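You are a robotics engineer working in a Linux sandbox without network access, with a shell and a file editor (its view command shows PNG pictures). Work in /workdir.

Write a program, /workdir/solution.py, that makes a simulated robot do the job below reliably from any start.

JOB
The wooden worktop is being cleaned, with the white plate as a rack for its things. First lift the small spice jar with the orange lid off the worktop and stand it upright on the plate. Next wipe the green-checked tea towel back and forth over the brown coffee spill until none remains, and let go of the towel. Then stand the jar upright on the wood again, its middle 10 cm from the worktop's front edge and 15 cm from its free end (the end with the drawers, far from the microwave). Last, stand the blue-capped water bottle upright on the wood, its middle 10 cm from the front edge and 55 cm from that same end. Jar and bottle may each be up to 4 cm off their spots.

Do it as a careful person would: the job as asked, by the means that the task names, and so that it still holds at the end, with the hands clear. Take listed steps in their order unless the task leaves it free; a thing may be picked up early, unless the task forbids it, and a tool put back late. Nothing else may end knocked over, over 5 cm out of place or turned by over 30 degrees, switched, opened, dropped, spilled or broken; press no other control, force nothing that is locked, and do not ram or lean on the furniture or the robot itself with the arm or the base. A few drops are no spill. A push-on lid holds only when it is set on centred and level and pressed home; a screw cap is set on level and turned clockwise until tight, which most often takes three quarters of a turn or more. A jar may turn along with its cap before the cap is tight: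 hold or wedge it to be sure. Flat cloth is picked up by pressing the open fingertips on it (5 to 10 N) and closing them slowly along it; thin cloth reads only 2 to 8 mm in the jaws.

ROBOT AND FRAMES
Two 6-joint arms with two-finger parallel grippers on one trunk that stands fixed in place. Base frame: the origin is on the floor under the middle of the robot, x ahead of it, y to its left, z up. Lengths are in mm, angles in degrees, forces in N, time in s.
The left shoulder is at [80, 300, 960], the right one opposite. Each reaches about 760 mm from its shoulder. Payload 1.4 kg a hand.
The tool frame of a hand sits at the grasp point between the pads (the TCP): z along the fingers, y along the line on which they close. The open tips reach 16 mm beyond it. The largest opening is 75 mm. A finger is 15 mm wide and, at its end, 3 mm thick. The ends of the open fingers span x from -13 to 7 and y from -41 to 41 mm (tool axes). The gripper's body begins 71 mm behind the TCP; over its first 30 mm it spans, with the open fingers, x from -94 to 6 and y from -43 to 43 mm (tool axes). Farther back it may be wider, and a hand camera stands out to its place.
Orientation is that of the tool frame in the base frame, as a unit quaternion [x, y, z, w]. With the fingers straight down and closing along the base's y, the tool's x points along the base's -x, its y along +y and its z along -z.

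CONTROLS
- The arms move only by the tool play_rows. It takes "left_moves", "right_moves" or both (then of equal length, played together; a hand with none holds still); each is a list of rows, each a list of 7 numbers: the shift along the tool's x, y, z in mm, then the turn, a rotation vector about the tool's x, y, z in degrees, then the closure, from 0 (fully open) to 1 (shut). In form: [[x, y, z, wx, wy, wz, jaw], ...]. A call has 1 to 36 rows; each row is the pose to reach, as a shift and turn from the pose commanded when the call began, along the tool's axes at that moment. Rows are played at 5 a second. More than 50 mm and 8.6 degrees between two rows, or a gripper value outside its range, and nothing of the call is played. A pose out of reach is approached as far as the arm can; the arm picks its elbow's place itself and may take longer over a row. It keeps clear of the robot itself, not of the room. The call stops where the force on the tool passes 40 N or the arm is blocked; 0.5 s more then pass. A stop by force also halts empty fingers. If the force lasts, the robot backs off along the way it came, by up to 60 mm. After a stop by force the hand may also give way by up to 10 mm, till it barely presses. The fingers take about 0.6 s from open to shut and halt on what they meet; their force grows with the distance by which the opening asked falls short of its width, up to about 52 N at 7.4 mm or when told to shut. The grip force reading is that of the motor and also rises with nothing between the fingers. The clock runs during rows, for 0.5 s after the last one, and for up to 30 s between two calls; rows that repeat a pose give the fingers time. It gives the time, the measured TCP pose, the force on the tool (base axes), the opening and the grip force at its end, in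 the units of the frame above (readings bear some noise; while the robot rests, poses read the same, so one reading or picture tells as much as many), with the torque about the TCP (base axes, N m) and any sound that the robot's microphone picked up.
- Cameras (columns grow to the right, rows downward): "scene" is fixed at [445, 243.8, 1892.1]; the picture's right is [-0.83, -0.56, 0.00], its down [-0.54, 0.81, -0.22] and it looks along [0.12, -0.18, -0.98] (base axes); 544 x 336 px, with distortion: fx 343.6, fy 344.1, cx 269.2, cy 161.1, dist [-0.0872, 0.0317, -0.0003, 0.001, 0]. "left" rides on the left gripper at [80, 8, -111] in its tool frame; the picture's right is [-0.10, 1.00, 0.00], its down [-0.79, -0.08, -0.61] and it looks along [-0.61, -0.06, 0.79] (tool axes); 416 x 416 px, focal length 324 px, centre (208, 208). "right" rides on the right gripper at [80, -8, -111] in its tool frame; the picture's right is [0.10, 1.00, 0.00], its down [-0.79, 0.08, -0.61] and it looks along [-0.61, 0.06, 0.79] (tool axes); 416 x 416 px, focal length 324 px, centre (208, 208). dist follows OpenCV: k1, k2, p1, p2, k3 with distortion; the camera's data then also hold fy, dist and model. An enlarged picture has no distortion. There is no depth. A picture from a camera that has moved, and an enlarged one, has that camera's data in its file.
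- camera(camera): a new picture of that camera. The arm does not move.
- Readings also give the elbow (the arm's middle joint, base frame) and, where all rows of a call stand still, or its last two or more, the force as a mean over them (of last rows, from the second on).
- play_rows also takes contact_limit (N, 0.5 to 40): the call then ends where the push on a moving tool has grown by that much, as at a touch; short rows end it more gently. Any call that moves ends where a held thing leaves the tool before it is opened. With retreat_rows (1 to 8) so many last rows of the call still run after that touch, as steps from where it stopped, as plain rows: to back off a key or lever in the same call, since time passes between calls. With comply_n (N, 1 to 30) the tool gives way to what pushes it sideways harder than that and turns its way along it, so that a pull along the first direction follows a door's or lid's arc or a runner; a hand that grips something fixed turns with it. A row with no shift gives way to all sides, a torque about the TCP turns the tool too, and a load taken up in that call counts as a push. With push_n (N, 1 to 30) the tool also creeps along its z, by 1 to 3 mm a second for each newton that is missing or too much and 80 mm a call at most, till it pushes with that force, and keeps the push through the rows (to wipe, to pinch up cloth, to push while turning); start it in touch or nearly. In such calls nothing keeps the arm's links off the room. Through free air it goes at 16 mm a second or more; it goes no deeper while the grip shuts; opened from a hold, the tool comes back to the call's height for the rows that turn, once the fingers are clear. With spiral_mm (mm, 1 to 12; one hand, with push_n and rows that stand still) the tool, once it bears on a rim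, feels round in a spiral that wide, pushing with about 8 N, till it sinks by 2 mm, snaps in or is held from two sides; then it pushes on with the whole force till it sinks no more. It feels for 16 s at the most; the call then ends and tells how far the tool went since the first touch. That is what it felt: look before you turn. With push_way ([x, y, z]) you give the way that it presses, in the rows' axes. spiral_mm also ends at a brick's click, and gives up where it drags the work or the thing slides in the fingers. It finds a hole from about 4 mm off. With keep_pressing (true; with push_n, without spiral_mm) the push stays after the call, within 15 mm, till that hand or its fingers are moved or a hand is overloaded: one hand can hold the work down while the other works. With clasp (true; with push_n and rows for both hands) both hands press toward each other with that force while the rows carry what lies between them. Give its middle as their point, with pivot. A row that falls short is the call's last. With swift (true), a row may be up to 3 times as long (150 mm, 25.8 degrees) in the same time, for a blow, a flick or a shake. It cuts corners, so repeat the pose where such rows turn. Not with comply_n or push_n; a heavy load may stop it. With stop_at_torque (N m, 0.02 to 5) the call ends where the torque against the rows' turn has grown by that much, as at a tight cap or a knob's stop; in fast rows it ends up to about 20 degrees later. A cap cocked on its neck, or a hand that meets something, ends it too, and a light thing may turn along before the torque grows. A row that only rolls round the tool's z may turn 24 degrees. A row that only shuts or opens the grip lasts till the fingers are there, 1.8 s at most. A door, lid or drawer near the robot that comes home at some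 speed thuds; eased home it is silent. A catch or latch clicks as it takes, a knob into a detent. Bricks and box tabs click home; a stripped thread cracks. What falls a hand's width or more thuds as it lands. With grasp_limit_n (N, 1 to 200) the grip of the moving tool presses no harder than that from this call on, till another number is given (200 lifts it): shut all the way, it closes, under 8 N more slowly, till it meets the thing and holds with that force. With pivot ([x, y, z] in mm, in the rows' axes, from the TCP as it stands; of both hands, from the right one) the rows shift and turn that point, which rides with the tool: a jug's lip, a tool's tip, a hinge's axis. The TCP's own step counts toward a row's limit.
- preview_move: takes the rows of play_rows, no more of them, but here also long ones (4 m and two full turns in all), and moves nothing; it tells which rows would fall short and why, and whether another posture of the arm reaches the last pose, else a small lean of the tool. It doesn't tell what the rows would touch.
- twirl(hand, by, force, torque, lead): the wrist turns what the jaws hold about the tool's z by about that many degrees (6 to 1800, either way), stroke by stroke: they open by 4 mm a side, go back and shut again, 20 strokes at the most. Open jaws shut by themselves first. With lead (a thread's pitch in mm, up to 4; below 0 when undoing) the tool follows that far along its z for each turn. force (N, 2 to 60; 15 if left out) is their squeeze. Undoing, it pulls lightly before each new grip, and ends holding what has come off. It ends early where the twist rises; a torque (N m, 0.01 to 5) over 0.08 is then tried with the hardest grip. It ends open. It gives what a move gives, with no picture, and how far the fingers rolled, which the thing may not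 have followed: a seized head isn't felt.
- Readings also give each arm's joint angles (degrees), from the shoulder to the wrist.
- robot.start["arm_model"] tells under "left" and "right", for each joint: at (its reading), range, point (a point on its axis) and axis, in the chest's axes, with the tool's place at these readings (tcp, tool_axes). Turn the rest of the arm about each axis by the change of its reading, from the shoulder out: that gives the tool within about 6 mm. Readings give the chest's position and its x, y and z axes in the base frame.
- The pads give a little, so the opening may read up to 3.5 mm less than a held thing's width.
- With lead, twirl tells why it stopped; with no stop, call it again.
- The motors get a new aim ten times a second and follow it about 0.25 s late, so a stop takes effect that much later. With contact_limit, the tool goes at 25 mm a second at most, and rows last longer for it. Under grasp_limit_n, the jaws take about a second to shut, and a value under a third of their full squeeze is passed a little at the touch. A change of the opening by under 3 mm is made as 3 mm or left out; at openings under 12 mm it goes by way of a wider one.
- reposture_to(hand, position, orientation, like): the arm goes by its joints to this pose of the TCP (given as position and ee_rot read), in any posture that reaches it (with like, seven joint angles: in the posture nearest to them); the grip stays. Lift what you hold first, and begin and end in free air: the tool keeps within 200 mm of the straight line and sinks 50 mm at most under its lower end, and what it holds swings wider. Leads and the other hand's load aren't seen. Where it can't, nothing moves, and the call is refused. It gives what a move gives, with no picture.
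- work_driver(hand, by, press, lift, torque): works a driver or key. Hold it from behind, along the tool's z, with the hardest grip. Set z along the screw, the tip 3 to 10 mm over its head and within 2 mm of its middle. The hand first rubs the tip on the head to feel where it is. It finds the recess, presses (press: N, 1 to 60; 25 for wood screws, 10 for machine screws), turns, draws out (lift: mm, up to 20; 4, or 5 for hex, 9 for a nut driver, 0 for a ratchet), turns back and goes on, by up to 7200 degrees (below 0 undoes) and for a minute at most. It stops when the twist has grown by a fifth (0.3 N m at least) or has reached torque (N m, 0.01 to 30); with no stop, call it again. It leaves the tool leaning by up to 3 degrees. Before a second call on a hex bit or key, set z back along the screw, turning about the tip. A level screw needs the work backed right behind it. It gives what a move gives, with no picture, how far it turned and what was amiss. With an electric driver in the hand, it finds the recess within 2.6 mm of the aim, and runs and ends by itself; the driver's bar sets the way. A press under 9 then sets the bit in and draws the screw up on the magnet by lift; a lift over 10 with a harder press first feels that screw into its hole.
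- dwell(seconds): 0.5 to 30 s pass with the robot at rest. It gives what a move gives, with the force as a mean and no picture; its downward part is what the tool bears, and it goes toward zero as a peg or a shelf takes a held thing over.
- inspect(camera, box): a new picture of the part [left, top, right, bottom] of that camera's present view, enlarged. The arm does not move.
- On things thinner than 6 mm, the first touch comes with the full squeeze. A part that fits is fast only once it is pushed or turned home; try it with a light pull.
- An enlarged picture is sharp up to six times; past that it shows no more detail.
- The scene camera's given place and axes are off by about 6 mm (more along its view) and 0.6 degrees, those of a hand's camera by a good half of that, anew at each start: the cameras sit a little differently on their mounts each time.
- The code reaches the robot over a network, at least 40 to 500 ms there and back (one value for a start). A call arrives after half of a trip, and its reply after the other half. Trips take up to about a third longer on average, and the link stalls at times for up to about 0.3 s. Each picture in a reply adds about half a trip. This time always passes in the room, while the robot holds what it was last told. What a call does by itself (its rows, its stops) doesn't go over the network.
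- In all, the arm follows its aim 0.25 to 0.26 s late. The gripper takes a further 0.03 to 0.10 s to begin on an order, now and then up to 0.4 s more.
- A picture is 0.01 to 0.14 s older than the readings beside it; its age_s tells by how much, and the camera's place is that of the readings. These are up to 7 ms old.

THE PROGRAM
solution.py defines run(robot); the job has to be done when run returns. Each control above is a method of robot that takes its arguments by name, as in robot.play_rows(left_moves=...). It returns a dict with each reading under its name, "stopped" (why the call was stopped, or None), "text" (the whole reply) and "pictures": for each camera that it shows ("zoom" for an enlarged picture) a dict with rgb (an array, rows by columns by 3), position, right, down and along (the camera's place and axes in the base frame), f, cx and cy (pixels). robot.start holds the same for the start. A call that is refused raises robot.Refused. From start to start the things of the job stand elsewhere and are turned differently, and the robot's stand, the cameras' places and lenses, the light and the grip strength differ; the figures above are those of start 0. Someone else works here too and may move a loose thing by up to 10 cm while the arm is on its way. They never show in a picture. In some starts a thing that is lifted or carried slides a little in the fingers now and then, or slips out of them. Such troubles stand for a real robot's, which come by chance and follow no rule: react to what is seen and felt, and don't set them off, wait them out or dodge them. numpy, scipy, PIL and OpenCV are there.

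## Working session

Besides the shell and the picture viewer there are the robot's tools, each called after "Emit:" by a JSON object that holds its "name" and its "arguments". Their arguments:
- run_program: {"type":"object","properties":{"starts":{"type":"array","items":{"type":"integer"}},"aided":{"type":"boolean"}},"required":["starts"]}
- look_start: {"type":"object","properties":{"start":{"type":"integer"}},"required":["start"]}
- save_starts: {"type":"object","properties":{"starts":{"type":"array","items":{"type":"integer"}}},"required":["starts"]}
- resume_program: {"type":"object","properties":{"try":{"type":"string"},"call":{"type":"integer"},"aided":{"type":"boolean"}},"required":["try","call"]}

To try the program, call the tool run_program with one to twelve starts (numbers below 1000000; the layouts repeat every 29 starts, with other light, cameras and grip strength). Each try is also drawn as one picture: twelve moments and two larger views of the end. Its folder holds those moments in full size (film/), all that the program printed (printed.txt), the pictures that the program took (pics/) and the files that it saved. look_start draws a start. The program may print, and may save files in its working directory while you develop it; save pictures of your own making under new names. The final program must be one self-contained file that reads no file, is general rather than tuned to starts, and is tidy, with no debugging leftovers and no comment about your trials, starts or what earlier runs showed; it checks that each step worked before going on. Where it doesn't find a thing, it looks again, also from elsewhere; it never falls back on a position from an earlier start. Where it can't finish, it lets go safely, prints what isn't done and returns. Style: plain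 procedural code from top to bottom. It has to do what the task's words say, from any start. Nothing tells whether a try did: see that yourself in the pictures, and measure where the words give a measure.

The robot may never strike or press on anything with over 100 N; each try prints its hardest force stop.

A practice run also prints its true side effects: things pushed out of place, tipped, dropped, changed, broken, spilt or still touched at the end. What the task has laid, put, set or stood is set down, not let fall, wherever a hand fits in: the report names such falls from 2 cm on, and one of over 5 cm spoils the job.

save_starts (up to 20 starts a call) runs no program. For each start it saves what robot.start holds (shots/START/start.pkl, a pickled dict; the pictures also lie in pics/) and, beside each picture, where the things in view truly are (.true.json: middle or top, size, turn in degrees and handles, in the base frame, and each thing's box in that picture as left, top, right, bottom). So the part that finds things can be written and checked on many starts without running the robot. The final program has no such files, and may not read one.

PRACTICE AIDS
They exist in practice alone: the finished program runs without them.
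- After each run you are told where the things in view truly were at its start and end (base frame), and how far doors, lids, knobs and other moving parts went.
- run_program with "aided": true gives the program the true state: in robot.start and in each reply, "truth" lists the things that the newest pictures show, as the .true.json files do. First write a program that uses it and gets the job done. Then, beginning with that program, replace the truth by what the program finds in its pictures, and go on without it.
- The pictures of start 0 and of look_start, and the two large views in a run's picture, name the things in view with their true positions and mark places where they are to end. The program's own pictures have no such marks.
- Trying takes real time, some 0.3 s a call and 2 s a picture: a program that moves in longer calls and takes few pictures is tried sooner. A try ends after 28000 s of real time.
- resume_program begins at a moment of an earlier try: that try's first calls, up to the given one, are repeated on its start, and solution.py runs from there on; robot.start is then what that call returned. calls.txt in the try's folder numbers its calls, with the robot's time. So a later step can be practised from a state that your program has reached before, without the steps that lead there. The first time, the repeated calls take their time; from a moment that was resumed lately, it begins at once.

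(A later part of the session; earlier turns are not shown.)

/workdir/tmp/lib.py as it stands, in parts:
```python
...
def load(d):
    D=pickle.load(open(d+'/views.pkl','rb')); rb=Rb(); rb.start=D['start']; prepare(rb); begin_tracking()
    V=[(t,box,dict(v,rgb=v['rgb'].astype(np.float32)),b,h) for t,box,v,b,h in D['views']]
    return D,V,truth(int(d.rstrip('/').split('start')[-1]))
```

```bash
cd /workdir && cat src/f_plan.py src/g_job.py | tail -n +331
```

```text
            break
    move(hand, (at(aim(hand)[0], pose(hand)[0][2] - 1), aim(hand)[1]), speed=25, push=-0.5 * UP)
    set_place(thing, foot_of(grasp), 20.0)
    grip(hand, 0.0)
    state["held"] = None
    draw_back(hand, thing["radius"] + 85)


def stand(thing, target_of, tolerance):
    """Stand the thing upright at target_of(), and see that it stands there."""
    failures = 0
    for _ in range(9):
        search(thing)
        if np.linalg.norm(place(thing) - target_of()) < tolerance:
            return
        grasp = plan_grasp(thing, target_of())
        if grasp["hand"] == "left":
            go_to_lookout("right", -1, at(place(PLATE), TOP + 60))
        else:
            go_to_lookout("left", 0)
        if pick_up(thing, grasp, failures):
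            bring(thing, grasp, target_of)
            set_down()
            failures = 0
        else:
            failures += 1
    raise Trouble(f"the {thing['name']} could not be brought to its place")


def rack_spot():
    """A place on the plate's floor beside the bottle."""
    away = place(PLATE) - place(BOTTLE)
    way = unit(away + 5 * unit(state["left"]["pivot"] - place(PLATE)))
    return place(PLATE) + way * np.clip(73 - np.linalg.norm(away), 0, 50)


def spot(thing, from_front, from_end):
    """A place on the wood, shifted a little should the plate stand too close."""
    xy = np.array([state["front"] + from_front, state["end"] - from_end])
    away = xy - place(PLATE)
    return xy + unit(away) * np.clip(PLATE["radius"] + thing["radius"] + 10 - np.linalg.norm(away), 0, 25)


def jar_spot():
    return spot(JAR, 100, 150)


def bottle_spot():
    return spot(BOTTLE, 100, 550)


# ---------------------------------------------------------------- wiping

PRESS = 7.0
LEANS = [(42, 0), (46, 20), (50, 45), (53, 60)]     # pitch and roll: the more the hand leans, the farther it reaches


def cloth_pose(xy, lean=LEANS[0], rise=0.0):
    """Pose of the right hand with its fingertips on the cloth at xy."""
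    orientation = facing(bearing("right", xy), *lean)
    return at(xy, TOP + 5 + rise) - 16 * orientation[:, 2], orientation


def lean_for(places):
    """The least lean with which the right hand reaches all the places."""
    return next((lean for lean in LEANS if all(reachable("right", *cloth_pose(xy, lean)) for xy in places)), LEANS[-1])


def pinch_point(view):
    """A place well inside the towel, near its front left corner, or None."""
    places, cloth = find_towel(corrected(view), state["front"], blocks(10))
    depth = 3.0 * ndimage.distance_transform_edt(np.pad(cloth, 1))[1:-1, 1:-1]
    if depth.max() < 25:
        return None
    inside = places[depth >= min(48.0, 0.8 * depth.max())][:, :2]
    too_far = np.maximum(np.linalg.norm(inside - state["right"]["pivot"], axis=1) - 625, 0)
    return inside[np.argmax(inside[:, 1] - 1.5 * inside[:, 0] - 10 * too_far)]


def take_towel():
    """Press the open fingertips on the towel and close them along it."""
    for attempt in range(8):
        go_to_lookout("right", attempt % len(LOOKOUTS["right"]))
        point = pinch_point(snap("right"))
        if point is None:
            point = pinch_point(snap("scene"))
        for _ in range(3):
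            if point is None:
                break
            yaw = bearing("right", point)
            travel("right", at(point, TOP + 150) - 130 * heading(yaw), facing(yaw, 30), jaw=0.0)
            planned, point = point, pinch_point(snap("right"))
            if point is not None and np.linalg.norm(point - planned) < 35:
                break
        if point is None:
            continue
        move("right", cloth_pose(point, rise=35))
        move("right", cloth_pose(point), speed=50)
        move("right", cloth_pose(point), push=-PRESS * UP)
        play("right", [state["right"]["command"]] * 12, np.r_[np.linspace(0.1, 1, 10), 1, 1])
        state["towel_held"] = True
        if state["right"]["width"] > 1.5:
            return
        release_towel()
    raise Trouble("the towel could not be picked up")


def release_towel():
    """Stop pressing, open the fingers and lift the hand off the towel."""
    position, orientation = aim("right")
    move("right", (position + 4 * UP, orientation), push=np.zeros(3))
    grip("right", 0.0)
    state["towel_held"] = False
    yaw = bearing("right", position)
    move("right", (position + 50 * UP - 15 * heading(yaw), orientation),
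         (position + 130 * UP - 130 * heading(yaw), facing(yaw, 30)))


def rub(corners, lean=LEANS[0]):
    """Slide the pinched towel from corner to corner, pressing on it; says whether it stayed in the fingers."""
    for corner in corners:
        position, orientation = cloth_pose(corner, lean)
        side = np.sign(position[1] - aim("right")[0][1])
        move("right", (position, orientation), speed=110, push=[0, side * state["drag"], -PRESS])
        state["drag"] = np.clip(state["drag"] + 0.05 * side * (aim("right")[0] - pose("right")[0])[1], 1, 6)
        if state["right"]["width"] < 1.0:
            release_towel()
            return False
    return True


def wipe_lanes(stains):
    """Rub back and forth over the stains in lanes; says whether the towel stayed in the fingers."""
    low, high = stains.min(0), stains.max(0)
    lanes = np.maximum(np.linspace(low[0], high[0], int((high[0] - low[0]) / 14) + 2), state["front"] + 25)
    ends = [(x, stains[abs(stains[:, 0] - x) < 25 + abs(stains[:, 0] - x).min(), 1].max() + 20) for x in lanes]
    strokes = [corner for end in ends + ends[::-1] for corner in ((end[0], low[1] - 55), end)]
    return rub(strokes + strokes[:1], lean_for(ends))


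def stains_left():
    """Places round the spill where coffee shows, or where it was and the wood cannot be seen."""
    spill = state["spill"]
    low, high = np.maximum(spill.min(0) - (45, 90), (state["front"] + 12, -np.inf)), spill.max(0) + 45
    corners = np.array([at([x, y], TOP) for x in (low[0], high[0]) for y in (low[1], high[1])])
    hidden, found = np.ones(len(spill), bool), [np.zeros((0, 2))]
    for camera in ("left", "scene"):
        view = corrected(snap(camera))
        pixels = np.clip(project(view, corners), 0, view["rgb"].shape[1::-1])
        if np.ptp(pixels, axis=0).min() > 20:
            view = corrected(snap(camera, [int(v) for v in (*pixels.min(0), *pixels.max(0))]))
            places, free, stains = find_stains(view, low, high, blocks(25))
            hidden &= ~free[tuple(np.clip(spill - low, 0, None).astype(int).T)]
            found.append(places[stains])
    return np.vstack(found + [spill[hidden]] * int(hidden.mean() > 0.1))


def towel_gap(xy):
    """How far the nearest bit of towel that is seen lies from xy."""
    gaps = [300.0]
    for camera in ("left", "scene"):
        places, cloth = find_towel(corrected(snap(camera)), state["front"], blocks(10))
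        gaps.extend(np.linalg.norm(places[cloth][:, :2] - xy, axis=1))
    return min(gaps)


def wipe():
    """Wipe until no coffee shows, and leave the towel beside the spill's place, clear of the bottle's spot."""
    stains = state["spill"]
    yaw = bearing("left", stains.mean(0)) + 5
    travel("left", at(stains.mean(0), 1180) - 290 * heading(yaw), facing(yaw, 34))
    aside = np.array([state["front"] + 135, stains[:, 1].min() - 250])
    for _ in range(10):
        if not state["towel_held"]:
            take_towel()
        if (len(stains) and not wipe_lanes(stains)) or not rub([aside]):
            continue
        stains = stains_left()
        if len(stains):
            continue
        if rub([aside + (0, np.clip(towel_gap(bottle_spot()) - 110, -60, 130))]):
            release_towel()
        go_to_lookout("right", 0)
        if towel_gap(bottle_spot()) > BOTTLE["radius"] + 15:
            return
    raise Trouble("the wood was not seen clean" if len(stains) else "the towel could not be laid aside")


# ---------------------------------------------------------------- the job

def rack_jar():
    stand(JAR, rack_spot, 20)


def return_jar():
    stand(JAR, jar_spot, 18)


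def place_bottle():
    stand(BOTTLE, bottle_spot, 18)


def check_places():
    """Look at jar and bottle once more, and put back one that has left its spot."""
    go_to_lookout("left", 2)
    stand(JAR, jar_spot, 25)
    stand(BOTTLE, bottle_spot, 25)


def clear_hands():
    """Set down or let go of whatever is held, and take both hands away from the worktop."""
    if state["held"]:
        set_down()
    if state["towel_held"]:
        release_towel()
    for hand in ("left", "right"):
        go_to_lookout(hand, 0)


def run(robot):
    prepare(robot)
    begin_tracking()
    state.update(towel_held=False, drag=3.3)
    steps = [(survey, "finding the things"),
             (rack_jar, "standing the jar on the plate"),
             (wipe, "wiping up the coffee"),
             (return_jar, "standing the jar on its spot"),
             (place_bottle, "standing the bottle on its spot"),
             (check_places, "checking that jar and bottle are on their spots")]
    for number, (step, _) in enumerate(steps):
        try:
            step()
        except (Trouble, robot.Refused) as trouble:
            print(f"Stopped, as {trouble}. Not done:", "; ".join(words for _, words in steps[number:]))
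            break
    try:
        clear_hands()
    except robot.Refused as refusal:
        print("Not done: taking the hands away:", refusal)
```

```bash
cd /workdir && cat src/c_see.py
```

```text
# ---------------------------------------------------------------- finding things in a picture

def finger_tips(rgb):
    """Pixels of the two open fingertips in a hand camera's picture, or None."""
    bright = cv2.GaussianBlur(rgb.max(2), (0, 0), 0.8)
    body = np.median(bright[-60:, 100:-100])
    dark = cv2.morphologyEx((bright < body + 55).astype(np.uint8), cv2.MORPH_OPEN, np.ones((3, 3), np.uint8))
    labels, _ = ndimage.label(dark)
    hand = labels == np.bincount(labels[-40:][dark[-40:] > 0], minlength=1).argmax()
    tips = []
    for first, last in ((70, 208), (208, 346)):
        rows, columns = np.nonzero(hand[:, first:last])
        if not len(rows) or not 135 < rows.min() < 205:
            return None
        end = columns[rows <= rows.min() + 5]
        if np.ptp(end) > 16:
            return None
        tips.append([end.mean() + first, rows.min()])
    return np.array(tips)


def colour_score(view, thing):
    """How orange (jar) or blue (bottle) each pixel is, plain and relative to its brightness."""
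    red, green, blue = cv2.split(cv2.GaussianBlur(view["rgb"], (0, 0), 0.7))
    plain = red - (green + blue) / 2 if thing is JAR else blue - (red + green) / 2
    return plain, plain / (np.maximum(red, blue) + 12)


def edge_points(view, score, points, normals, span, step):
    """Where score drops most steeply, by at least step, along the normals through points."""
    offsets = np.arange(-span - 2, span + 2.01, 0.5)
    lines = points[:, None] + offsets[None, :, None] * normals[:, None]
    profile = sample(score, lines)
    drop = profile[:, :-8] - profile[:, 8:]
    steep = (profile[:, 2:-6] - profile[:, 6:-2]) * np.exp(-0.3 * (offsets[4:-4] / span) ** 2)
    best = np.clip(steep.argmax(1), 1, steep.shape[1] - 2)
    index = np.arange(len(points))
    before, peak, after = (steep[index, best + k] for k in (-1, 0, 1))
    shift = np.clip(0.5 * (before - after) / np.minimum(before - 2 * peak + after, -1e-6), -1, 1)
    found = points + (offsets[4:-4][best] + 0.5 * shift)[:, None] * normals
    beyond = sample(view["rgb"], (found + 3 * normals)[None])[0]
    on_robot = (beyond.max(1) < 100) & (np.ptp(beyond, axis=1) < 22)
    return found, (drop[index, best] > step) & in_frame(view, found, 3) & ~on_robot


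def lid_outline(view, thing, centre, normals):
    """The points of the lid's outline that have these outward normals."""
    rims = np.vstack([ring(centre + side * thing["lid_half"] * UP, thing["lid_radius"]) for side in (-1, 1)])
    pixels = project(view, rims)
    return pixels[(pixels @ normals.T).argmax(0)]


def fit_lid(view, thing, score, centre):
    """Fit the lid's outline near centre; gives its middle and the share of the outline that matches."""
    middle = project(view, centre)
    upward = unit(project(view, centre + 5 * UP) - middle + 1e-6)
    angle = np.arctan2(upward[1], upward[0]) + np.radians(np.linspace(-115, 115, 31))
    normals = np.c_[np.cos(angle), np.sin(angle)]
    for reach in (0.45, 0.25, 0.12):
        size = view["f"][0] * thing["lid_radius"] / np.linalg.norm(centre - view["at"])
        outline = lid_outline(view, thing, centre, normals)
        inside = np.median(sample(score, (0.6 * outline + 0.4 * project(view, centre))[None]))
        points, good = edge_points(view, score, outline, normals, max(2.0, reach * size), 0.2 * max(inside, 30))
        if good.sum() < 12:
            return centre, 0.0

        def miss(c):
            return ((lid_outline(view, thing, c, normals) - points) * normals).sum(1)[good]
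        tolerance = 0.5 + 0.02 * size
        start = centre
        centre = start + least_squares(lambda d: np.r_[miss(start + d), d / 300], np.zeros(3), loss="soft_l1",
                                       f_scale=tolerance / 2, x_scale=5.0, max_nfev=15).x
    return centre, float((abs(miss(centre)) < 1.5 * tolerance).sum() / len(normals))


def looks_like_lid(view, thing, score, centre):
    """Whether the outline is filled with the lid's colour, which ends there (unlike label or contents)."""
    middle = project(view, centre)
    normals = ring(np.zeros(3), 1.0, count=24)[:, :2]
    spokes = lid_outline(view, thing, centre, normals) - middle
    upward = normals @ unit(project(view, centre + 5 * UP) - middle + 1e-6)
    within = np.array([middle + k * spokes[upward > 0.45] for k in (0.45, 0.6, 0.75)])
    inside = sample(score, within)
    outside = sample(score, np.array([middle + k * spokes + 2 * normals for k in (1.3, 1.6, 1.9)]))
    ground = np.median(outside)
    contrast = np.median(inside) - ground
    red, green, blue = np.median(sample(view["rgb"], within), (0, 1))
    return (contrast > 20 and np.percentile(inside, 10) - ground > 0.55 * contrast
            and np.sort(outside[:, upward > -0.6].ravel())[-3] - ground < 0.45 * contrast
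            and (thing is BOTTLE or green - blue < 0.54 * (red - blue)))


def lid_guesses(view, thing, mask):
    """Rough middles of lids that would fill the upper ends of the mask's largest patches."""
    labels, count = ndimage.label(mask)
    areas = np.bincount(labels.ravel(), minlength=count + 1)[1:]
    guesses = []
    for label in np.argsort(-areas)[:6] + 1:
        pixels = np.argwhere(labels == label)[:, ::-1].astype(float)
        if len(pixels) < 25:
            continue
        ray = rays(view, pixels.mean(0))
        upward = unit(project(view, view["at"] + 300 * ray + 5 * UP) - pixels.mean(0) + 1e-6)
        across = np.array([upward[1], -upward[0]])
        along, side = pixels @ upward, pixels @ across
        head = side[along > along.max() - 0.5 * np.ptp(side) - 1]
        size = (np.ptp(head) + 1) / 2
        steep = abs(unit(ray)[2])
        rise = size * (steep + thing["lid_half"] / thing["lid_radius"] * np.sqrt(1 - steep ** 2))
        ray = rays(view, (along.max() - rise) * upward + (head.min() + head.max()) / 2 * across)
        guesses.append(view["at"] + ray * view["f"][0] * thing["lid_radius"] / size)
    return guesses


def lid_candidates(view, thing, expected):
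    """Middles of everything in the picture that has the colour and outline of the thing's lid."""
    plain, relative = colour_score(view, thing)
    limit = 0.25 if thing is BOTTLE else max(0.42, np.percentile(relative, 80) + 0.12)
    mask = ndimage.binary_opening((relative > limit) & (plain > 25), np.ones((3, 3)))
    guesses = lid_guesses(view, thing, mask)
    if thing is BOTTLE:
        guesses += lid_guesses(view, thing, ndimage.binary_closing(mask, np.ones((3, 3)), iterations=4))
    if expected is not None and in_frame(view, project(view, expected)):
        guesses.append(expected)
    fits = sorted((fit_lid(view, thing, plain, guess) for guess in guesses), key=lambda fit: -fit[1])
    return [centre for centre, share in fits if share > 0.6 and looks_like_lid(view, thing, plain, centre)]


def top_view(view, low, high, z, step):
    """The picture as seen from above on level z: grid of places, their colours, and which are in view."""
    x, y = np.meshgrid(np.arange(low[0], high[0], step), np.arange(low[1], high[1], step), indexing="ij")
    places = np.stack([x, y, np.full(x.shape, z)], -1)
    pixels = project(view, places)
    colours = sample(view["rgb"], pixels)
    robot = (colours.max(2) < 100) & (np.ptp(colours, axis=2) < 22)
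    return places, colours, in_frame(view, pixels) & ~robot


def fit_plate(view, centre):
    """Fit the plate's rim near centre; gives its middle and the share of the rim that matches."""
    whiteness = cv2.GaussianBlur(view["rgb"][..., 2] - 0.55 * view["rgb"][..., 0], (0, 0), 0.7)
    for reach in (14.0, 7.0, 3.5):
        rim = project(view, ring(centre, PLATE["radius"]))
        tangents = np.roll(rim, -1, 0) - np.roll(rim, 1, 0)
        normals = tangents[:, ::-1] * [1, -1] / np.linalg.norm(tangents, axis=1)[:, None]
        normals *= np.sign(((rim - rim.mean(0)) * normals).sum())
        scale = view["f"][0] / np.linalg.norm(centre - view["at"])
        points, good = edge_points(view, whiteness, rim, normals, max(2.0, reach * scale), 18)
        if good.sum() < 25:
            return centre, 0.0

        def miss(c):
            return ((project(view, ring(c, PLATE["radius"])) - points) * normals).sum(1)[good]
        start = centre
        centre = start + least_squares(lambda d: np.r_[miss(start + d), d / 100], np.zeros(3), loss="soft_l1",
                                       f_scale=0.5, x_scale=5.0, max_nfev=15).x
    return centre, float((abs(miss(centre)) < 1.0 + 0.8 * scale).sum() / len(rim))


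def plate_candidates(view):
    """The middle of the plate's rim, if the picture shows it well."""
    step = 5.0
    places, colours, seen = top_view(view, (380, -400), (1100, 650), TOP + PLATE["mark_z"], step)
    white = np.clip((colours[..., 2] / (colours[..., 0] + 1) - 0.72) / 0.12, -1, 1) * seen
    radius = step * np.hypot(*np.mgrid[-26:27, -26:27])
    inner, outer = (radius > 50) & (radius < 92), (radius > 108) & (radius < 130)
    pattern = inner / inner.sum() - outer / outer.sum()
    match = cv2.filter2D(white.astype(np.float32), -1, pattern, borderType=cv2.BORDER_CONSTANT)
    if match.max() < 0.6:
        return []
    centre, share = fit_plate(view, places[np.unravel_index(match.argmax(), match.shape)])
    return [centre] if share > 0.45 and unit(view["at"] - centre)[2] > 0.4 else []


def in_shade_of(view, places, centre, radius, height):
    """Which places an upright cylinder hides from the camera."""
    reach = (view["at"][:2] - places[..., :2]) * min(1.0, height / (view["at"][2] - TOP))
    share = np.clip(((centre - places[..., :2]) * reach).sum(-1) / ((reach ** 2).sum(-1) + 1e-6), 0, 1)
    return np.linalg.norm(places[..., :2] + share[..., None] * reach - centre, axis=-1) < radius


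def edge_votes(view, levels, axis, inward, span, blocks):
    """How much the picture favours wood beginning at each level along a base axis, on the side inward."""
    rgb = cv2.GaussianBlur(view["rgb"], (0, 0), 1.0)
    points = np.zeros((len(levels), 100, 3))
    points[..., axis], points[..., 1 - axis] = levels[:, None], np.linspace(*span, 100)
    side_shows = inward * (levels - view["at"][axis]) > 0
    points[..., 2] = np.where(side_shows, TOP - TOP_THICKNESS, TOP)[:, None]
    pixels = project(view, points)
    colours = sample(rgb, pixels)
    warmth = (colours[..., 0] - colours[..., 2]) / (colours.sum(2) + 30)
    seen = in_frame(view, pixels) & ndimage.minimum_filter1d(colours.max(2) > 85, 7, axis=0)
    for block in blocks:
        seen &= ~in_shade_of(view, on_level(view, pixels, TOP), *block)
    outside, inside, beyond = (np.clip(np.arange(len(levels)) + inward * k, 0, len(levels) - 1) for k in (-5, 5, 25))
    rise = np.minimum(warmth[inside], np.where(seen[beyond], warmth[beyond], 1)) - warmth[outside]
    return (np.clip(rise, -0.1, 0.1) * (seen[inside] & seen[outside])).sum(1)


def find_edge(views, axis, inward, span, blocks):
    """Where the worktop ends along a base axis, or None."""
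    levels = np.arange(250.0, 800.0, 1.5)
    votes = sum(edge_votes(view, levels, axis, inward, span, blocks) for view in views)
    near = abs(levels - levels[votes.argmax()]) < 20
    if votes.max() < max(2.0, 2 * votes[~near].max()):
        return None
    return float(np.average(levels, weights=near * np.maximum(votes - 0.5 * votes.max(), 0)))


def tints(view, low, high, z, step, blocks):
    """A top view whose colours are logarithms relative to the wood, without what the blocks hide."""
    places, colours, seen = top_view(view, low, high, z, step)
    seen = ndimage.binary_erosion(seen, iterations=int(4 / step) + 1, border_value=1)
    for block in blocks:
        seen &= ~in_shade_of(view, places, *block)
    colours = np.log(colours + 4)
    warmth = colours[..., 0] - colours[..., 2]
    wood = seen & (warmth > 0.24) & (warmth < 0.75)
    if wood.sum() * step ** 2 < 3000:
        return places, 0 * colours, seen & False
    return places, colours - np.median(colours[wood], 0), seen


def largest_patch(mask, weights):
    labels, count = ndimage.label(mask)
    return (labels == 1 + np.argmax(ndimage.sum(weights, labels, range(1, count + 1)))) if count else mask


def find_towel(view, front, blocks):
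    """The places on a grid of 3 mm, and which of them the towel is seen to cover."""
    places, tint, seen = tints(view, (front, -700), (front + 500, 300), TOP + 4, 3.0, blocks)
    red, green, blue = cv2.split(cv2.GaussianBlur(tint, (0, 0), 0.7))
    pale = seen & (green - red > 0.085)
    stripes = ndimage.binary_opening(pale & (green - red > 0.17) & (2 * green - red - blue > 0.07), np.ones((2, 2)))
    cloth = ndimage.binary_closing(pale & ndimage.binary_dilation(stripes, iterations=15), iterations=3)
    cloth = largest_patch(ndimage.binary_opening(cloth, iterations=3), stripes)
    return places, ndimage.binary_fill_holes(cloth) & ((cloth & stripes).sum() > 60)


def find_spill(view, front, blocks):
    """Places covered by the pool of coffee."""
    places, tint, seen = tints(view, (front + 8, -500), (front + 350, 400), TOP, 2.0, blocks)
    brown = seen & (tint[..., 1] - tint[..., 0] < -0.2) & (tint[..., 0] < -0.2)
    brown = ndimage.binary_opening(brown, iterations=2)
    return places[largest_patch(brown, brown)][:, :2]


def find_stains(view, low, high, blocks):
    """The places between two corners, which of them show bare wood or coffee, and which show coffee.

    Coffee is darker than the wood round it and, unlike a shadow, browner too.
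    """
    places, tint, seen = tints(view, low, high, TOP, 1.0, blocks)
    red, green, blue = cv2.split(cv2.GaussianBlur(tint, (0, 0), 0.8))
    cloth = ndimage.binary_opening(seen & (green - red > 0.085) & (blue - green > 0.04), iterations=3)
    free = seen & (ndimage.distance_transform_edt(~cloth) > 20) if cloth.any() else seen
    brown, wood = red - 1.5 * blue, free
    for _ in range(2):
        share = cv2.GaussianBlur(wood.astype(np.float32), (0, 0), 22)
        ground = cv2.GaussianBlur(brown * wood, (0, 0), 22) / (share + 1e-6)
        wood = free & (brown - ground < 0.12)
    coffee = free & (brown - ground > 0.26) & (red < -0.08) & (red - blue > np.maximum(0.1, -0.3 * red))
    return places[..., :2], free, ndimage.binary_opening(coffee, np.ones((3, 3)))


def stripes_of(view, thing, foot, axis):
    """How the colours change, millimetre by millimetre, up the near side of a held thing."""
    side = unit(np.cross(axis, view["at"] - foot))
    angle = np.radians(np.arange(-45, 46, 5))[:, None]
    around = thing["radius"] * (np.cos(angle) * np.cross(side, axis) + np.sin(angle) * side)
    pixels = project(view, foot + np.arange(*thing["printed"])[:, None, None] * axis + around)
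    colours = np.log(sample(cv2.GaussianBlur(view["rgb"], (0, 0), 1.0), pixels) + 20)
    change = ndimage.gaussian_filter1d(colours, 1.5, axis=0, order=1)
    return np.clip(change, -0.06, 0.06) * in_frame(view, pixels, 6)[..., None]


def slide_between(before, after):
    """By how many millimetres the stripes have moved down; zero unless they match clearly better so."""
    padded = np.pad(before, ((0, 50), (0, 0), (0, 0)))
    match = np.array([(padded[slide:slide + len(after)] * after).sum() for slide in range(50)])
    return int(match.argmax()) if match.max() > 1.3 * match[0] else 0
```

```bash
cd /workdir && cat tmp/calib_tail.py && ls runs/024_start*/ && python3 -c "
import pickle
d=pickle.load(open('runs/024_start114/calib.pkl','rb'))
print(d.keys()); r=d['rows'][0]; print(r)
print(d['start'].keys())
print(d['start']['arm_model']['left'])
"
```

```text
# ---- calibration experiment (aided)
def run(robot):
    prepare(robot); begin_tracking(); state.update(towel_held=False, drag=3.3)
    survey(); search(JAR)
    grasp = dict(hand="left", yaw=bearing("left", place(JAR)), pitch=58, grip_height=58)
    go_to_lookout("right", 0)
    for k in range(3):
        if pick_up(JAR, grasp, k): break
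    rows = []
    def note():
        rep = robot.camera(camera="left")
        things = rep.get("truth") or []
        things = things["things"] if isinstance(things, dict) else things
        rows.append(dict(q=state["left"]["q"].copy(), width=state["left"]["width"], reply={k: v for k, v in state["reply"].items() if k.startswith(("left", "chest"))}, things=[t for t in things if t["name"] in ("spice jar", "lid")], offsets=state["left"]["offsets"].copy()))
    note()
    p, R = aim("left"); move("left", (p + 60 * UP, R), speed=50, push=1.2 * UP); note()
    pivot = at(state["left"]["pivot"], 0)
    for yaw, sets in ((8, ((58, 1020, 0, 0), (58, 1130, 0, 0), (85, 1070, 0, 0), (30, 1040, 0, 0), (58, 1040, 25, 0), (58, 1040, 0, 30))), (-42, ((58, 1020, 0, 0), (80, 1070, -20, 0)))):
        for pitch, z, swing, roll in sets:
            O = facing(yaw + swing, pitch, roll)
            rs = [r for r in range(400, 800, 10) if reachable("left", pivot + r * heading(yaw) + z * UP, O)]
            if not rs: continue
            rs = sorted({rs[0], (rs[0] + rs[-1]) // 2, max(rs[0], rs[-1] - 60), max(rs[0], rs[-1] - 25), rs[-1]})
            p, R = aim("left"); y0 = bearing("left", p)
            move("left", (pivot + 400 * heading(y0) + p[2] * UP, R), speed=120)
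            for r in rs:
                move("left", (pivot + r * heading(yaw) + z * UP, O), speed=120); note()
    pickle.dump(dict(rows=rows, start={k: v for k, v in robot.start.items() if k not in ("pictures", "truth")}), open("calib.pkl", "wb"))
    print(len(rows), state["left"]["width"])
runs/024_start100/:
calib.pkl
calls.txt
film
film.png
log.txt
pics
printed.txt
solution.py

runs/024_start105/:
calib.pkl
calls.txt
film
film.png
log.txt
pics
printed.txt
solution.py

runs/024_start114/:
calib.pkl
calls.txt
film
film.png
log.txt
pics
printed.txt
solution.py

runs/024_start85/:
calib.pkl
calls.txt
film
film.png
log.txt
pics
printed.txt
solution.py
dict_keys(['rows', 'start'])
{'q': array([ 19. ,  19.6, 100.3,  -5.4,  92.3,  -1.2]), 'width': 41.2, 'reply': {'left_position': [583.5, 127.8, 998.9], 'left_ee_rot': [0.136, 0.829, -0.067, 0.538], 'left_force': [-3.7, 1.6, 0.0], 'left_mean force': [-3.58, 1.67, -0.22], 'left_moment': [-0.01, -0.06, -0.05], 'left_gripper_width': 41.2, 'left_grip_force': 33.4, 'left_joint angles': [19.0, 19.6, 0.0, 100.3, -5.4, 92.3, -1.2], 'left_elbow': [163.0, 265.1, 1209.1], "left joints allow a turn about the tool's z of": [110.0, -120.0], 'chest position': [0.2, 0.2, 960.0], 'chest axes': [[1.0, 0.0, 0.0], [0.0, 1.0, 0.0], [0.0, 0.0, 1.0]]}, 'things': [{'name': 'spice jar', 'centre': [586.0, 138.0, 960.0], 'size': [43.0, 43.0, 100.0], 'yaw': 62.0, 'tilt': 0, 'foot_top_z': [910.0, 1010.0]}, {'name': 'lid', 'centre': [586.0, 138.0, 1005.0], 'size': [39.0, 39.0, 18.0], 'yaw': 62.0, 'tilt': 0, 'foot_top_z': [995.0, 1014.0]}, {'name': 'lid', 'centre': [776.0, 40.0, 1126.0], 'size': [32.0, 32.0, 13.0], 'yaw': 0.0, 'tilt': 0, 'foot_top_z': [1120.0, 1133.0]}], 'offsets': array([-0.48307087,  0.1502603 ,  0.86760448,  5.73948811, -0.92987137,
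        1.95492475])}
dict_keys(['stopped', 'text', 'time', 'left_position', 'left_ee_rot', 'left_force', 'left_moment', 'left_gripper_width', 'left_grip_force', 'left_joint angles', 'left_elbow', 'right_position', 'right_ee_rot', 'right_force', 'right_moment', 'right_gripper_width', 'right_grip_force', 'right_joint angles', 'right_elbow', 'chest position', 'chest axes', 'arm_model'])
{'at': [0.36, 26.57, 0.0, 93.34, 59.67, 90.33, -0.26], 'range': [[-148.0, 173.0], [-88.0, 118.0], [0.0, 0.0], [2.0, 175.0], [-88.0, 88.0], [2.0, 178.0], [-118.0, 118.0]], 'point': [[60.0, 300.0, -40.9], [80.0, 299.9, 0.0], [80.0, 299.9, 0.0], [198.1, 299.1, 236.1], [440.4, 297.6, 165.9], [480.4, 297.4, 92.2], [441.1, 297.8, 56.6]], 'axis': [[0.0, 0.0, -1.0], [0.0062, 1.0, 0.0], [0.0, 0.0, 0.0], [0.0062, 1.0, 0.0], [0.0062, 1.0, 0.0], [1.0, -0.0062, 0.0072], [-0.0072, -0.0056, 1.0]], 'slides': [False, False, False, False, False, False, False], 'tcp': [398.1, 299.0, -74.7], 'tool_axes': [[-0.9999, 0.0107, -0.0072], [0.0107, 0.9999, 0.0057], [0.0072, 0.0056, -1.0]]}
```

```bash
cd /workdir && cat > tmp/fitcal.py <<'EOF'
import pickle, sys, numpy as np, cv2
from scipy.optimize import least_squares
from scipy.spatial.transform import Rotation
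np.set_printoptions(precision=1, suppress=True, linewidth=200)
J=[0,1,3,4,5,6]
def load(s):
    d=pickle.load(open(f'runs/024_start{s}/calib.pkl','rb'))
    return d
def fk(model, chest, q):
    R=np.eye(3); t=chest.copy(); P=[];A=[]
    for a,j in zip(q,J):
        p=np.array(model['point'][j]); ax=np.array(model['axis'][j]); ax/=np.linalg.norm(ax)
        P.append(R@p+t); A.append(R@ax)
        S=cv2.Rodrigues(ax*np.radians(a-model['at'][j]))[0]
        t=t+R@(p-S@p); R=R@S
    pos=R@model['tcp']+t
    TA=Rotation.from_matrix(np.array(model['tool_axes']).T).as_matrix()
    return pos,R@TA,np.array(P),np.array(A)
if __name__=='__main__':
  for s in (114,85,100,105):
    d=load(s); model=d['start']['arm_model']['left']; chest=np.array(d['start']['chest position'])
    print('start',s,'offsets',d['rows'][0]['offsets'])
    for r in d['rows']:
        jar=[t for t in r['things'] if t['name']=='spice jar']
        if not jar: print('no jar'); continue
        jar=jar[0]
        p,R,P,A=fk(model,chest,r['q'])
        pr=np.array(r['reply']['left_position']); Rr=Rotation.from_quat(r['reply']['left_ee_rot']).as_matrix()
        if s in (114,): print(r['q'], 'fk-read',p-pr, 'jar in tool', Rr.T@(np.array(jar['centre'])-pr), 'world', np.array(jar['centre'])-pr, jar['tilt'], r['width'])
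EOF
python3 tmp/fitcal.py
```

```text
start 114 offsets [-0.5  0.2  0.9  5.7 -0.9  2. ]
[ 19.   19.6 100.3  -5.4  92.3  -1.2] fk-read [ 0.3  0.1 -0. ] jar in tool [36.   9.1 15.6] world [  2.5  10.2 -38.9] 0 41.2
[19.  17.6 89.8  8.6 92.3 -1.2] fk-read [0.1 0.4 0.3] jar in tool [37.3  7.9 16.3] world [  1.2   9.5 -40.4] 2 41.2
[ -8.2 -17.8 127.5   6.3  89.9  -2.5] fk-read [ 0.3 -0.   0.3] jar in tool [33.1 -7.4 15.9] world [  0.4  -6.  -37. ] 1 41.2
[-8.1 14.2 95.9  5.2 90.2 -2.4] fk-read [ 0.5  0.4 -0.1] jar in tool [32.7 -5.9 16. ] world [  1.   -4.4 -36.6] 1 41.2
[-8.1 33.9 67.6 13.7 90.4 -2.4] fk-read [0.  0.1 0.3] jar in tool [35.2 -7.2 12.9] world [ -2.6  -6.1 -37.6] 1 41.2
[-8.5 44.5 50.  20.8 90.4 -2.4] fk-read [ 0.   0.8 -0.7] jar in tool [ 39.4 -12.    6.9] world [ -9.  -11.8 -39. ] 1 41.2
[-8.4 55.8 29.1 30.3 90.6 -2.4] fk-read [ 0.3  0.5 -0.7] jar in tool [ 43.6 -15.4   0.7] world [-15.9 -16.  -40.4] 1 41.2
[ -8.5 -15.   99.7  31.   90.   -2.5] fk-read [ 0.2 -0.2  0.2] jar in tool [32.8 -7.  15.1] world [  0.   -5.6 -36.3] 1 41.2
[-8.1  8.5 77.4 29.  90.5 -2.3] fk-read [-0.1  0.1  0.2] jar in tool [33.5 -6.  15.5] world [  0.6  -4.5 -37.1] 0 41.2
[-8.1 20.7 61.9 32.8 90.5 -2.3] fk-read [ 0.4  0.2 -0.6] jar in tool [34.  -5.7 15.9] world [  0.3  -4.2 -37.7] 1 41.2
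[-8.2 31.2 45.8 38.2 90.8 -2.3] fk-read [0.3 0.1 0.1] jar in tool [37.2 -8.7  9.7] world [ -6.1  -8.  -38.1] 1 41.2
[-8.4 42.6 26.1 46.5 90.8 -2.3] fk-read [-0.   0.6 -0.2] jar in tool [ 42.3 -14.2   1.2] world [-15.  -14.8 -39.3] 1 41.2
[ -8.5 -30.7 145.  -26.3  90.1  -2. ] fk-read [ 0.4  0.3 -0.4] jar in tool [45.9 -8.4 16.3] world [ 18.7  -4.1 -45.6] 27 41.2
[ -7.9  13.2 108.6 -33.3  90.5  -2. ] fk-read [ 0.4 -0.3  0. ] jar in tool [45.3 -6.7 15.7] world [ 17.4  -2.6 -45.1] 26 41.2
[ -7.9  40.9  67.2 -19.5  90.8  -2.1] fk-read [ 0.   0.  -0.6] jar in tool [45.8 -7.8 10.2] world [ 12.2  -4.3 -45.8] 26 41.2
[ -8.2  51.7  48.  -11.3  90.9  -2.2] fk-read [0.2 0.5 0.4] jar in tool [ 47.4 -11.5   4.1] world [  6.8  -8.7 -47.7] 26 41.2
[-8.2 65.7 21.3  1.4 90.9 -2.3] fk-read [ 0.2 -0.   0. ] jar in tool [ 48.2 -19.1  -5.4] world [ -1.3 -17.6 -49. ] 25 41.2
[-8.1  4.7 87.3 51.7 90.9 -2.5] fk-read [0.2 0.5 0. ] jar in tool [22.  -6.5 10.6] world [-10.8  -6.9 -21.8] 29 41.2
[-7.8 21.2 66.9 55.5 91.  -2.4] fk-read [-0.  -0.  -0.5] jar in tool [23.1 -5.6 10.3] world [-11.8  -6.1 -22.2] 29 41.2
[-7.9 23.9 63.1 56.5 91.  -2.4] fk-read [ 0.1  0.5 -0.2] jar in tool [22.3 -5.4 10.7] world [-11.   -5.8 -22. ] 29 41.2
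[-8.  34.6 46.5 62.4 91.2 -2.3] fk-read [ 0.  -0.3 -0.4] jar in tool [29.9 -8.2  5.6] world [-19.7  -9.7 -22.6] 29 41.2
[-8.3 47.3 23.7 72.3 91.3 -2.2] fk-read [0.3 0.4 0.5] jar in tool [ 38.2 -13.4  -0.2] world [-29.  -16.3 -23.1] 29 41.2
[  2.7 -14.  118.3  16.4 120.4  18.3] fk-read [ 0.2  0.2 -0. ] jar in tool [31.5 -2.1 15.9] world [  2.   -2.3 -35.2] 1 41.2
[ -1.   14.2  90.4  15.  117.3  16.3] fk-read [0.2 0.4 0.1] jar in tool [31.9 -4.6 14.7] world [  2.3  -5.1 -35. ] 1 41.2
[ -2.   30.5  67.2  21.4 116.8  15.8] fk-read [0.4 0.3 0.7] jar in tool [34.3 -4.8 13.2] world [  0.5  -6.5 -36.5] 1 41.2
[ -2.5  40.8  50.7  27.5 116.2  15.1] fk-read [0.3 0.6 0.2] jar in tool [38.7 -6.9  6. ] world [ -5.6 -12.6 -37.3] 1 41.2
[ -2.9  52.7  29.5  36.8 115.9  14.9] fk-read [ 0.5  0.2 -0.1] jar in tool [43.3 -7.1 -2.5] world [-13.6 -18.  -37.7] 1 41.2
[ -3.2 -18.8 123.8  10.4  94.6 -29.4] fk-read [ 0.3  0.1 -0.1] jar in tool [ 29.4 -16.3  17.1] world [  0.9   1.6 -37.7] 25 41.2
[ -4.9  13.3  93.4   8.8  93.4 -30.1] fk-read [ 0.   0.6 -0.2] jar in tool [ 29.  -15.5  16.9] world [  0.8   2.3 -36.9] 25 41.2
[ -5.3  33.4  64.8  17.1  93.  -30.7] fk-read [ 0.6 -0.3 -0.1] jar in tool [ 30.7 -18.3  14.5] world [ -2.3   0.6 -38.5] 25 41.2
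[ -5.7  44.5  46.4  24.3  92.8 -30.9] fk-read [ 0.3 -0.5  0.8] jar in tool [ 31.  -24.7   6.9] world [ -9.8  -5.9 -38.6] 25 41.2
[ -6.1  56.9  23.5  34.9  92.6 -31. ] fk-read [ 0.2 -0.  -0.9] jar in tool [ 33.5 -30.5   0.8] world [-16.8 -10.7 -40.7] 25 41.2
[ 47.1 -15.4 124.9   6.1  94.9   0.5] fk-read [ 0.3 -0.   0.1] jar in tool [39.3 15.4 11.1] world [  6.   17.  -39.8] 1 41.2
[45.2 14.9 95.1  5.3 93.1 -0.3] fk-read [ 0.4  0.6 -0.9] jar in tool [41.  14.8 12.7] world [  6.4  15.8 -42.1] 1 41.2
[44.7 33.4 68.2 13.8 92.6 -0.6] fk-read [-0.1  0.1 -0.2] jar in tool [42.4 15.8 12.7] world [  6.6  17.1 -43.3] 1 41.2
[44.3 44.4 49.6 21.1 92.4 -0.8] fk-read [0.5 0.2 0.9] jar in tool [43.8 13.5 10.6] world [  3.3  17.  -43.7] 1 41.2
[44.  56.5 27.4 31.4 91.9 -1.4] fk-read [-0.1  0.4  0.6] jar in tool [45.3 -5.8  0.3] world [-16.9   9.9 -41.3] 1 41.2
[ 34.4 -24.  136.7 -18.1  63.5  -7.7] fk-read [-0.2 -0.   0.4] jar in tool [45.9 10.4  4.4] world [ 13.5   6.1 -44.9] 21 41.0
[ 38.   13.7 103.1 -22.1  67.2  -6.9] fk-read [-0.1  0.  -0.7] jar in tool [48.3 16.   2.9] world [ 17.4  10.4 -46.8] 20 41.2
[ 38.9  36.9  69.4 -12.   68.   -6.6] fk-read [-0.2  0.1 -0.2] jar in tool [50.8 16.5  2.4] world [ 17.7  11.1 -49.2] 21 41.0
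[39.  47.3 51.5 -4.4 68.1 -6.6] fk-read [-0.  -0.1 -1. ] jar in tool [49.3  6.8  1.1] world [  8.5   7.4 -48.5] 20 41.0
[39.2 58.6 30.4  5.4 68.1 -6.7] fk-read [ 0.1 -0.1 -0.6] jar in tool [ 47.5 -11.4  -0.8] world [ -8.3   0.3 -48.1] 20 41.0
start 85 offsets [-0.2  0.3  0.6  6.  -0.7  2.2]
start 100 offsets [ 0.  -0.1  0.3 -1.8  0.3  0.4]
start 105 offsets [-0.5  0.3  0.2 -2.7 -0.7  2.2]
```

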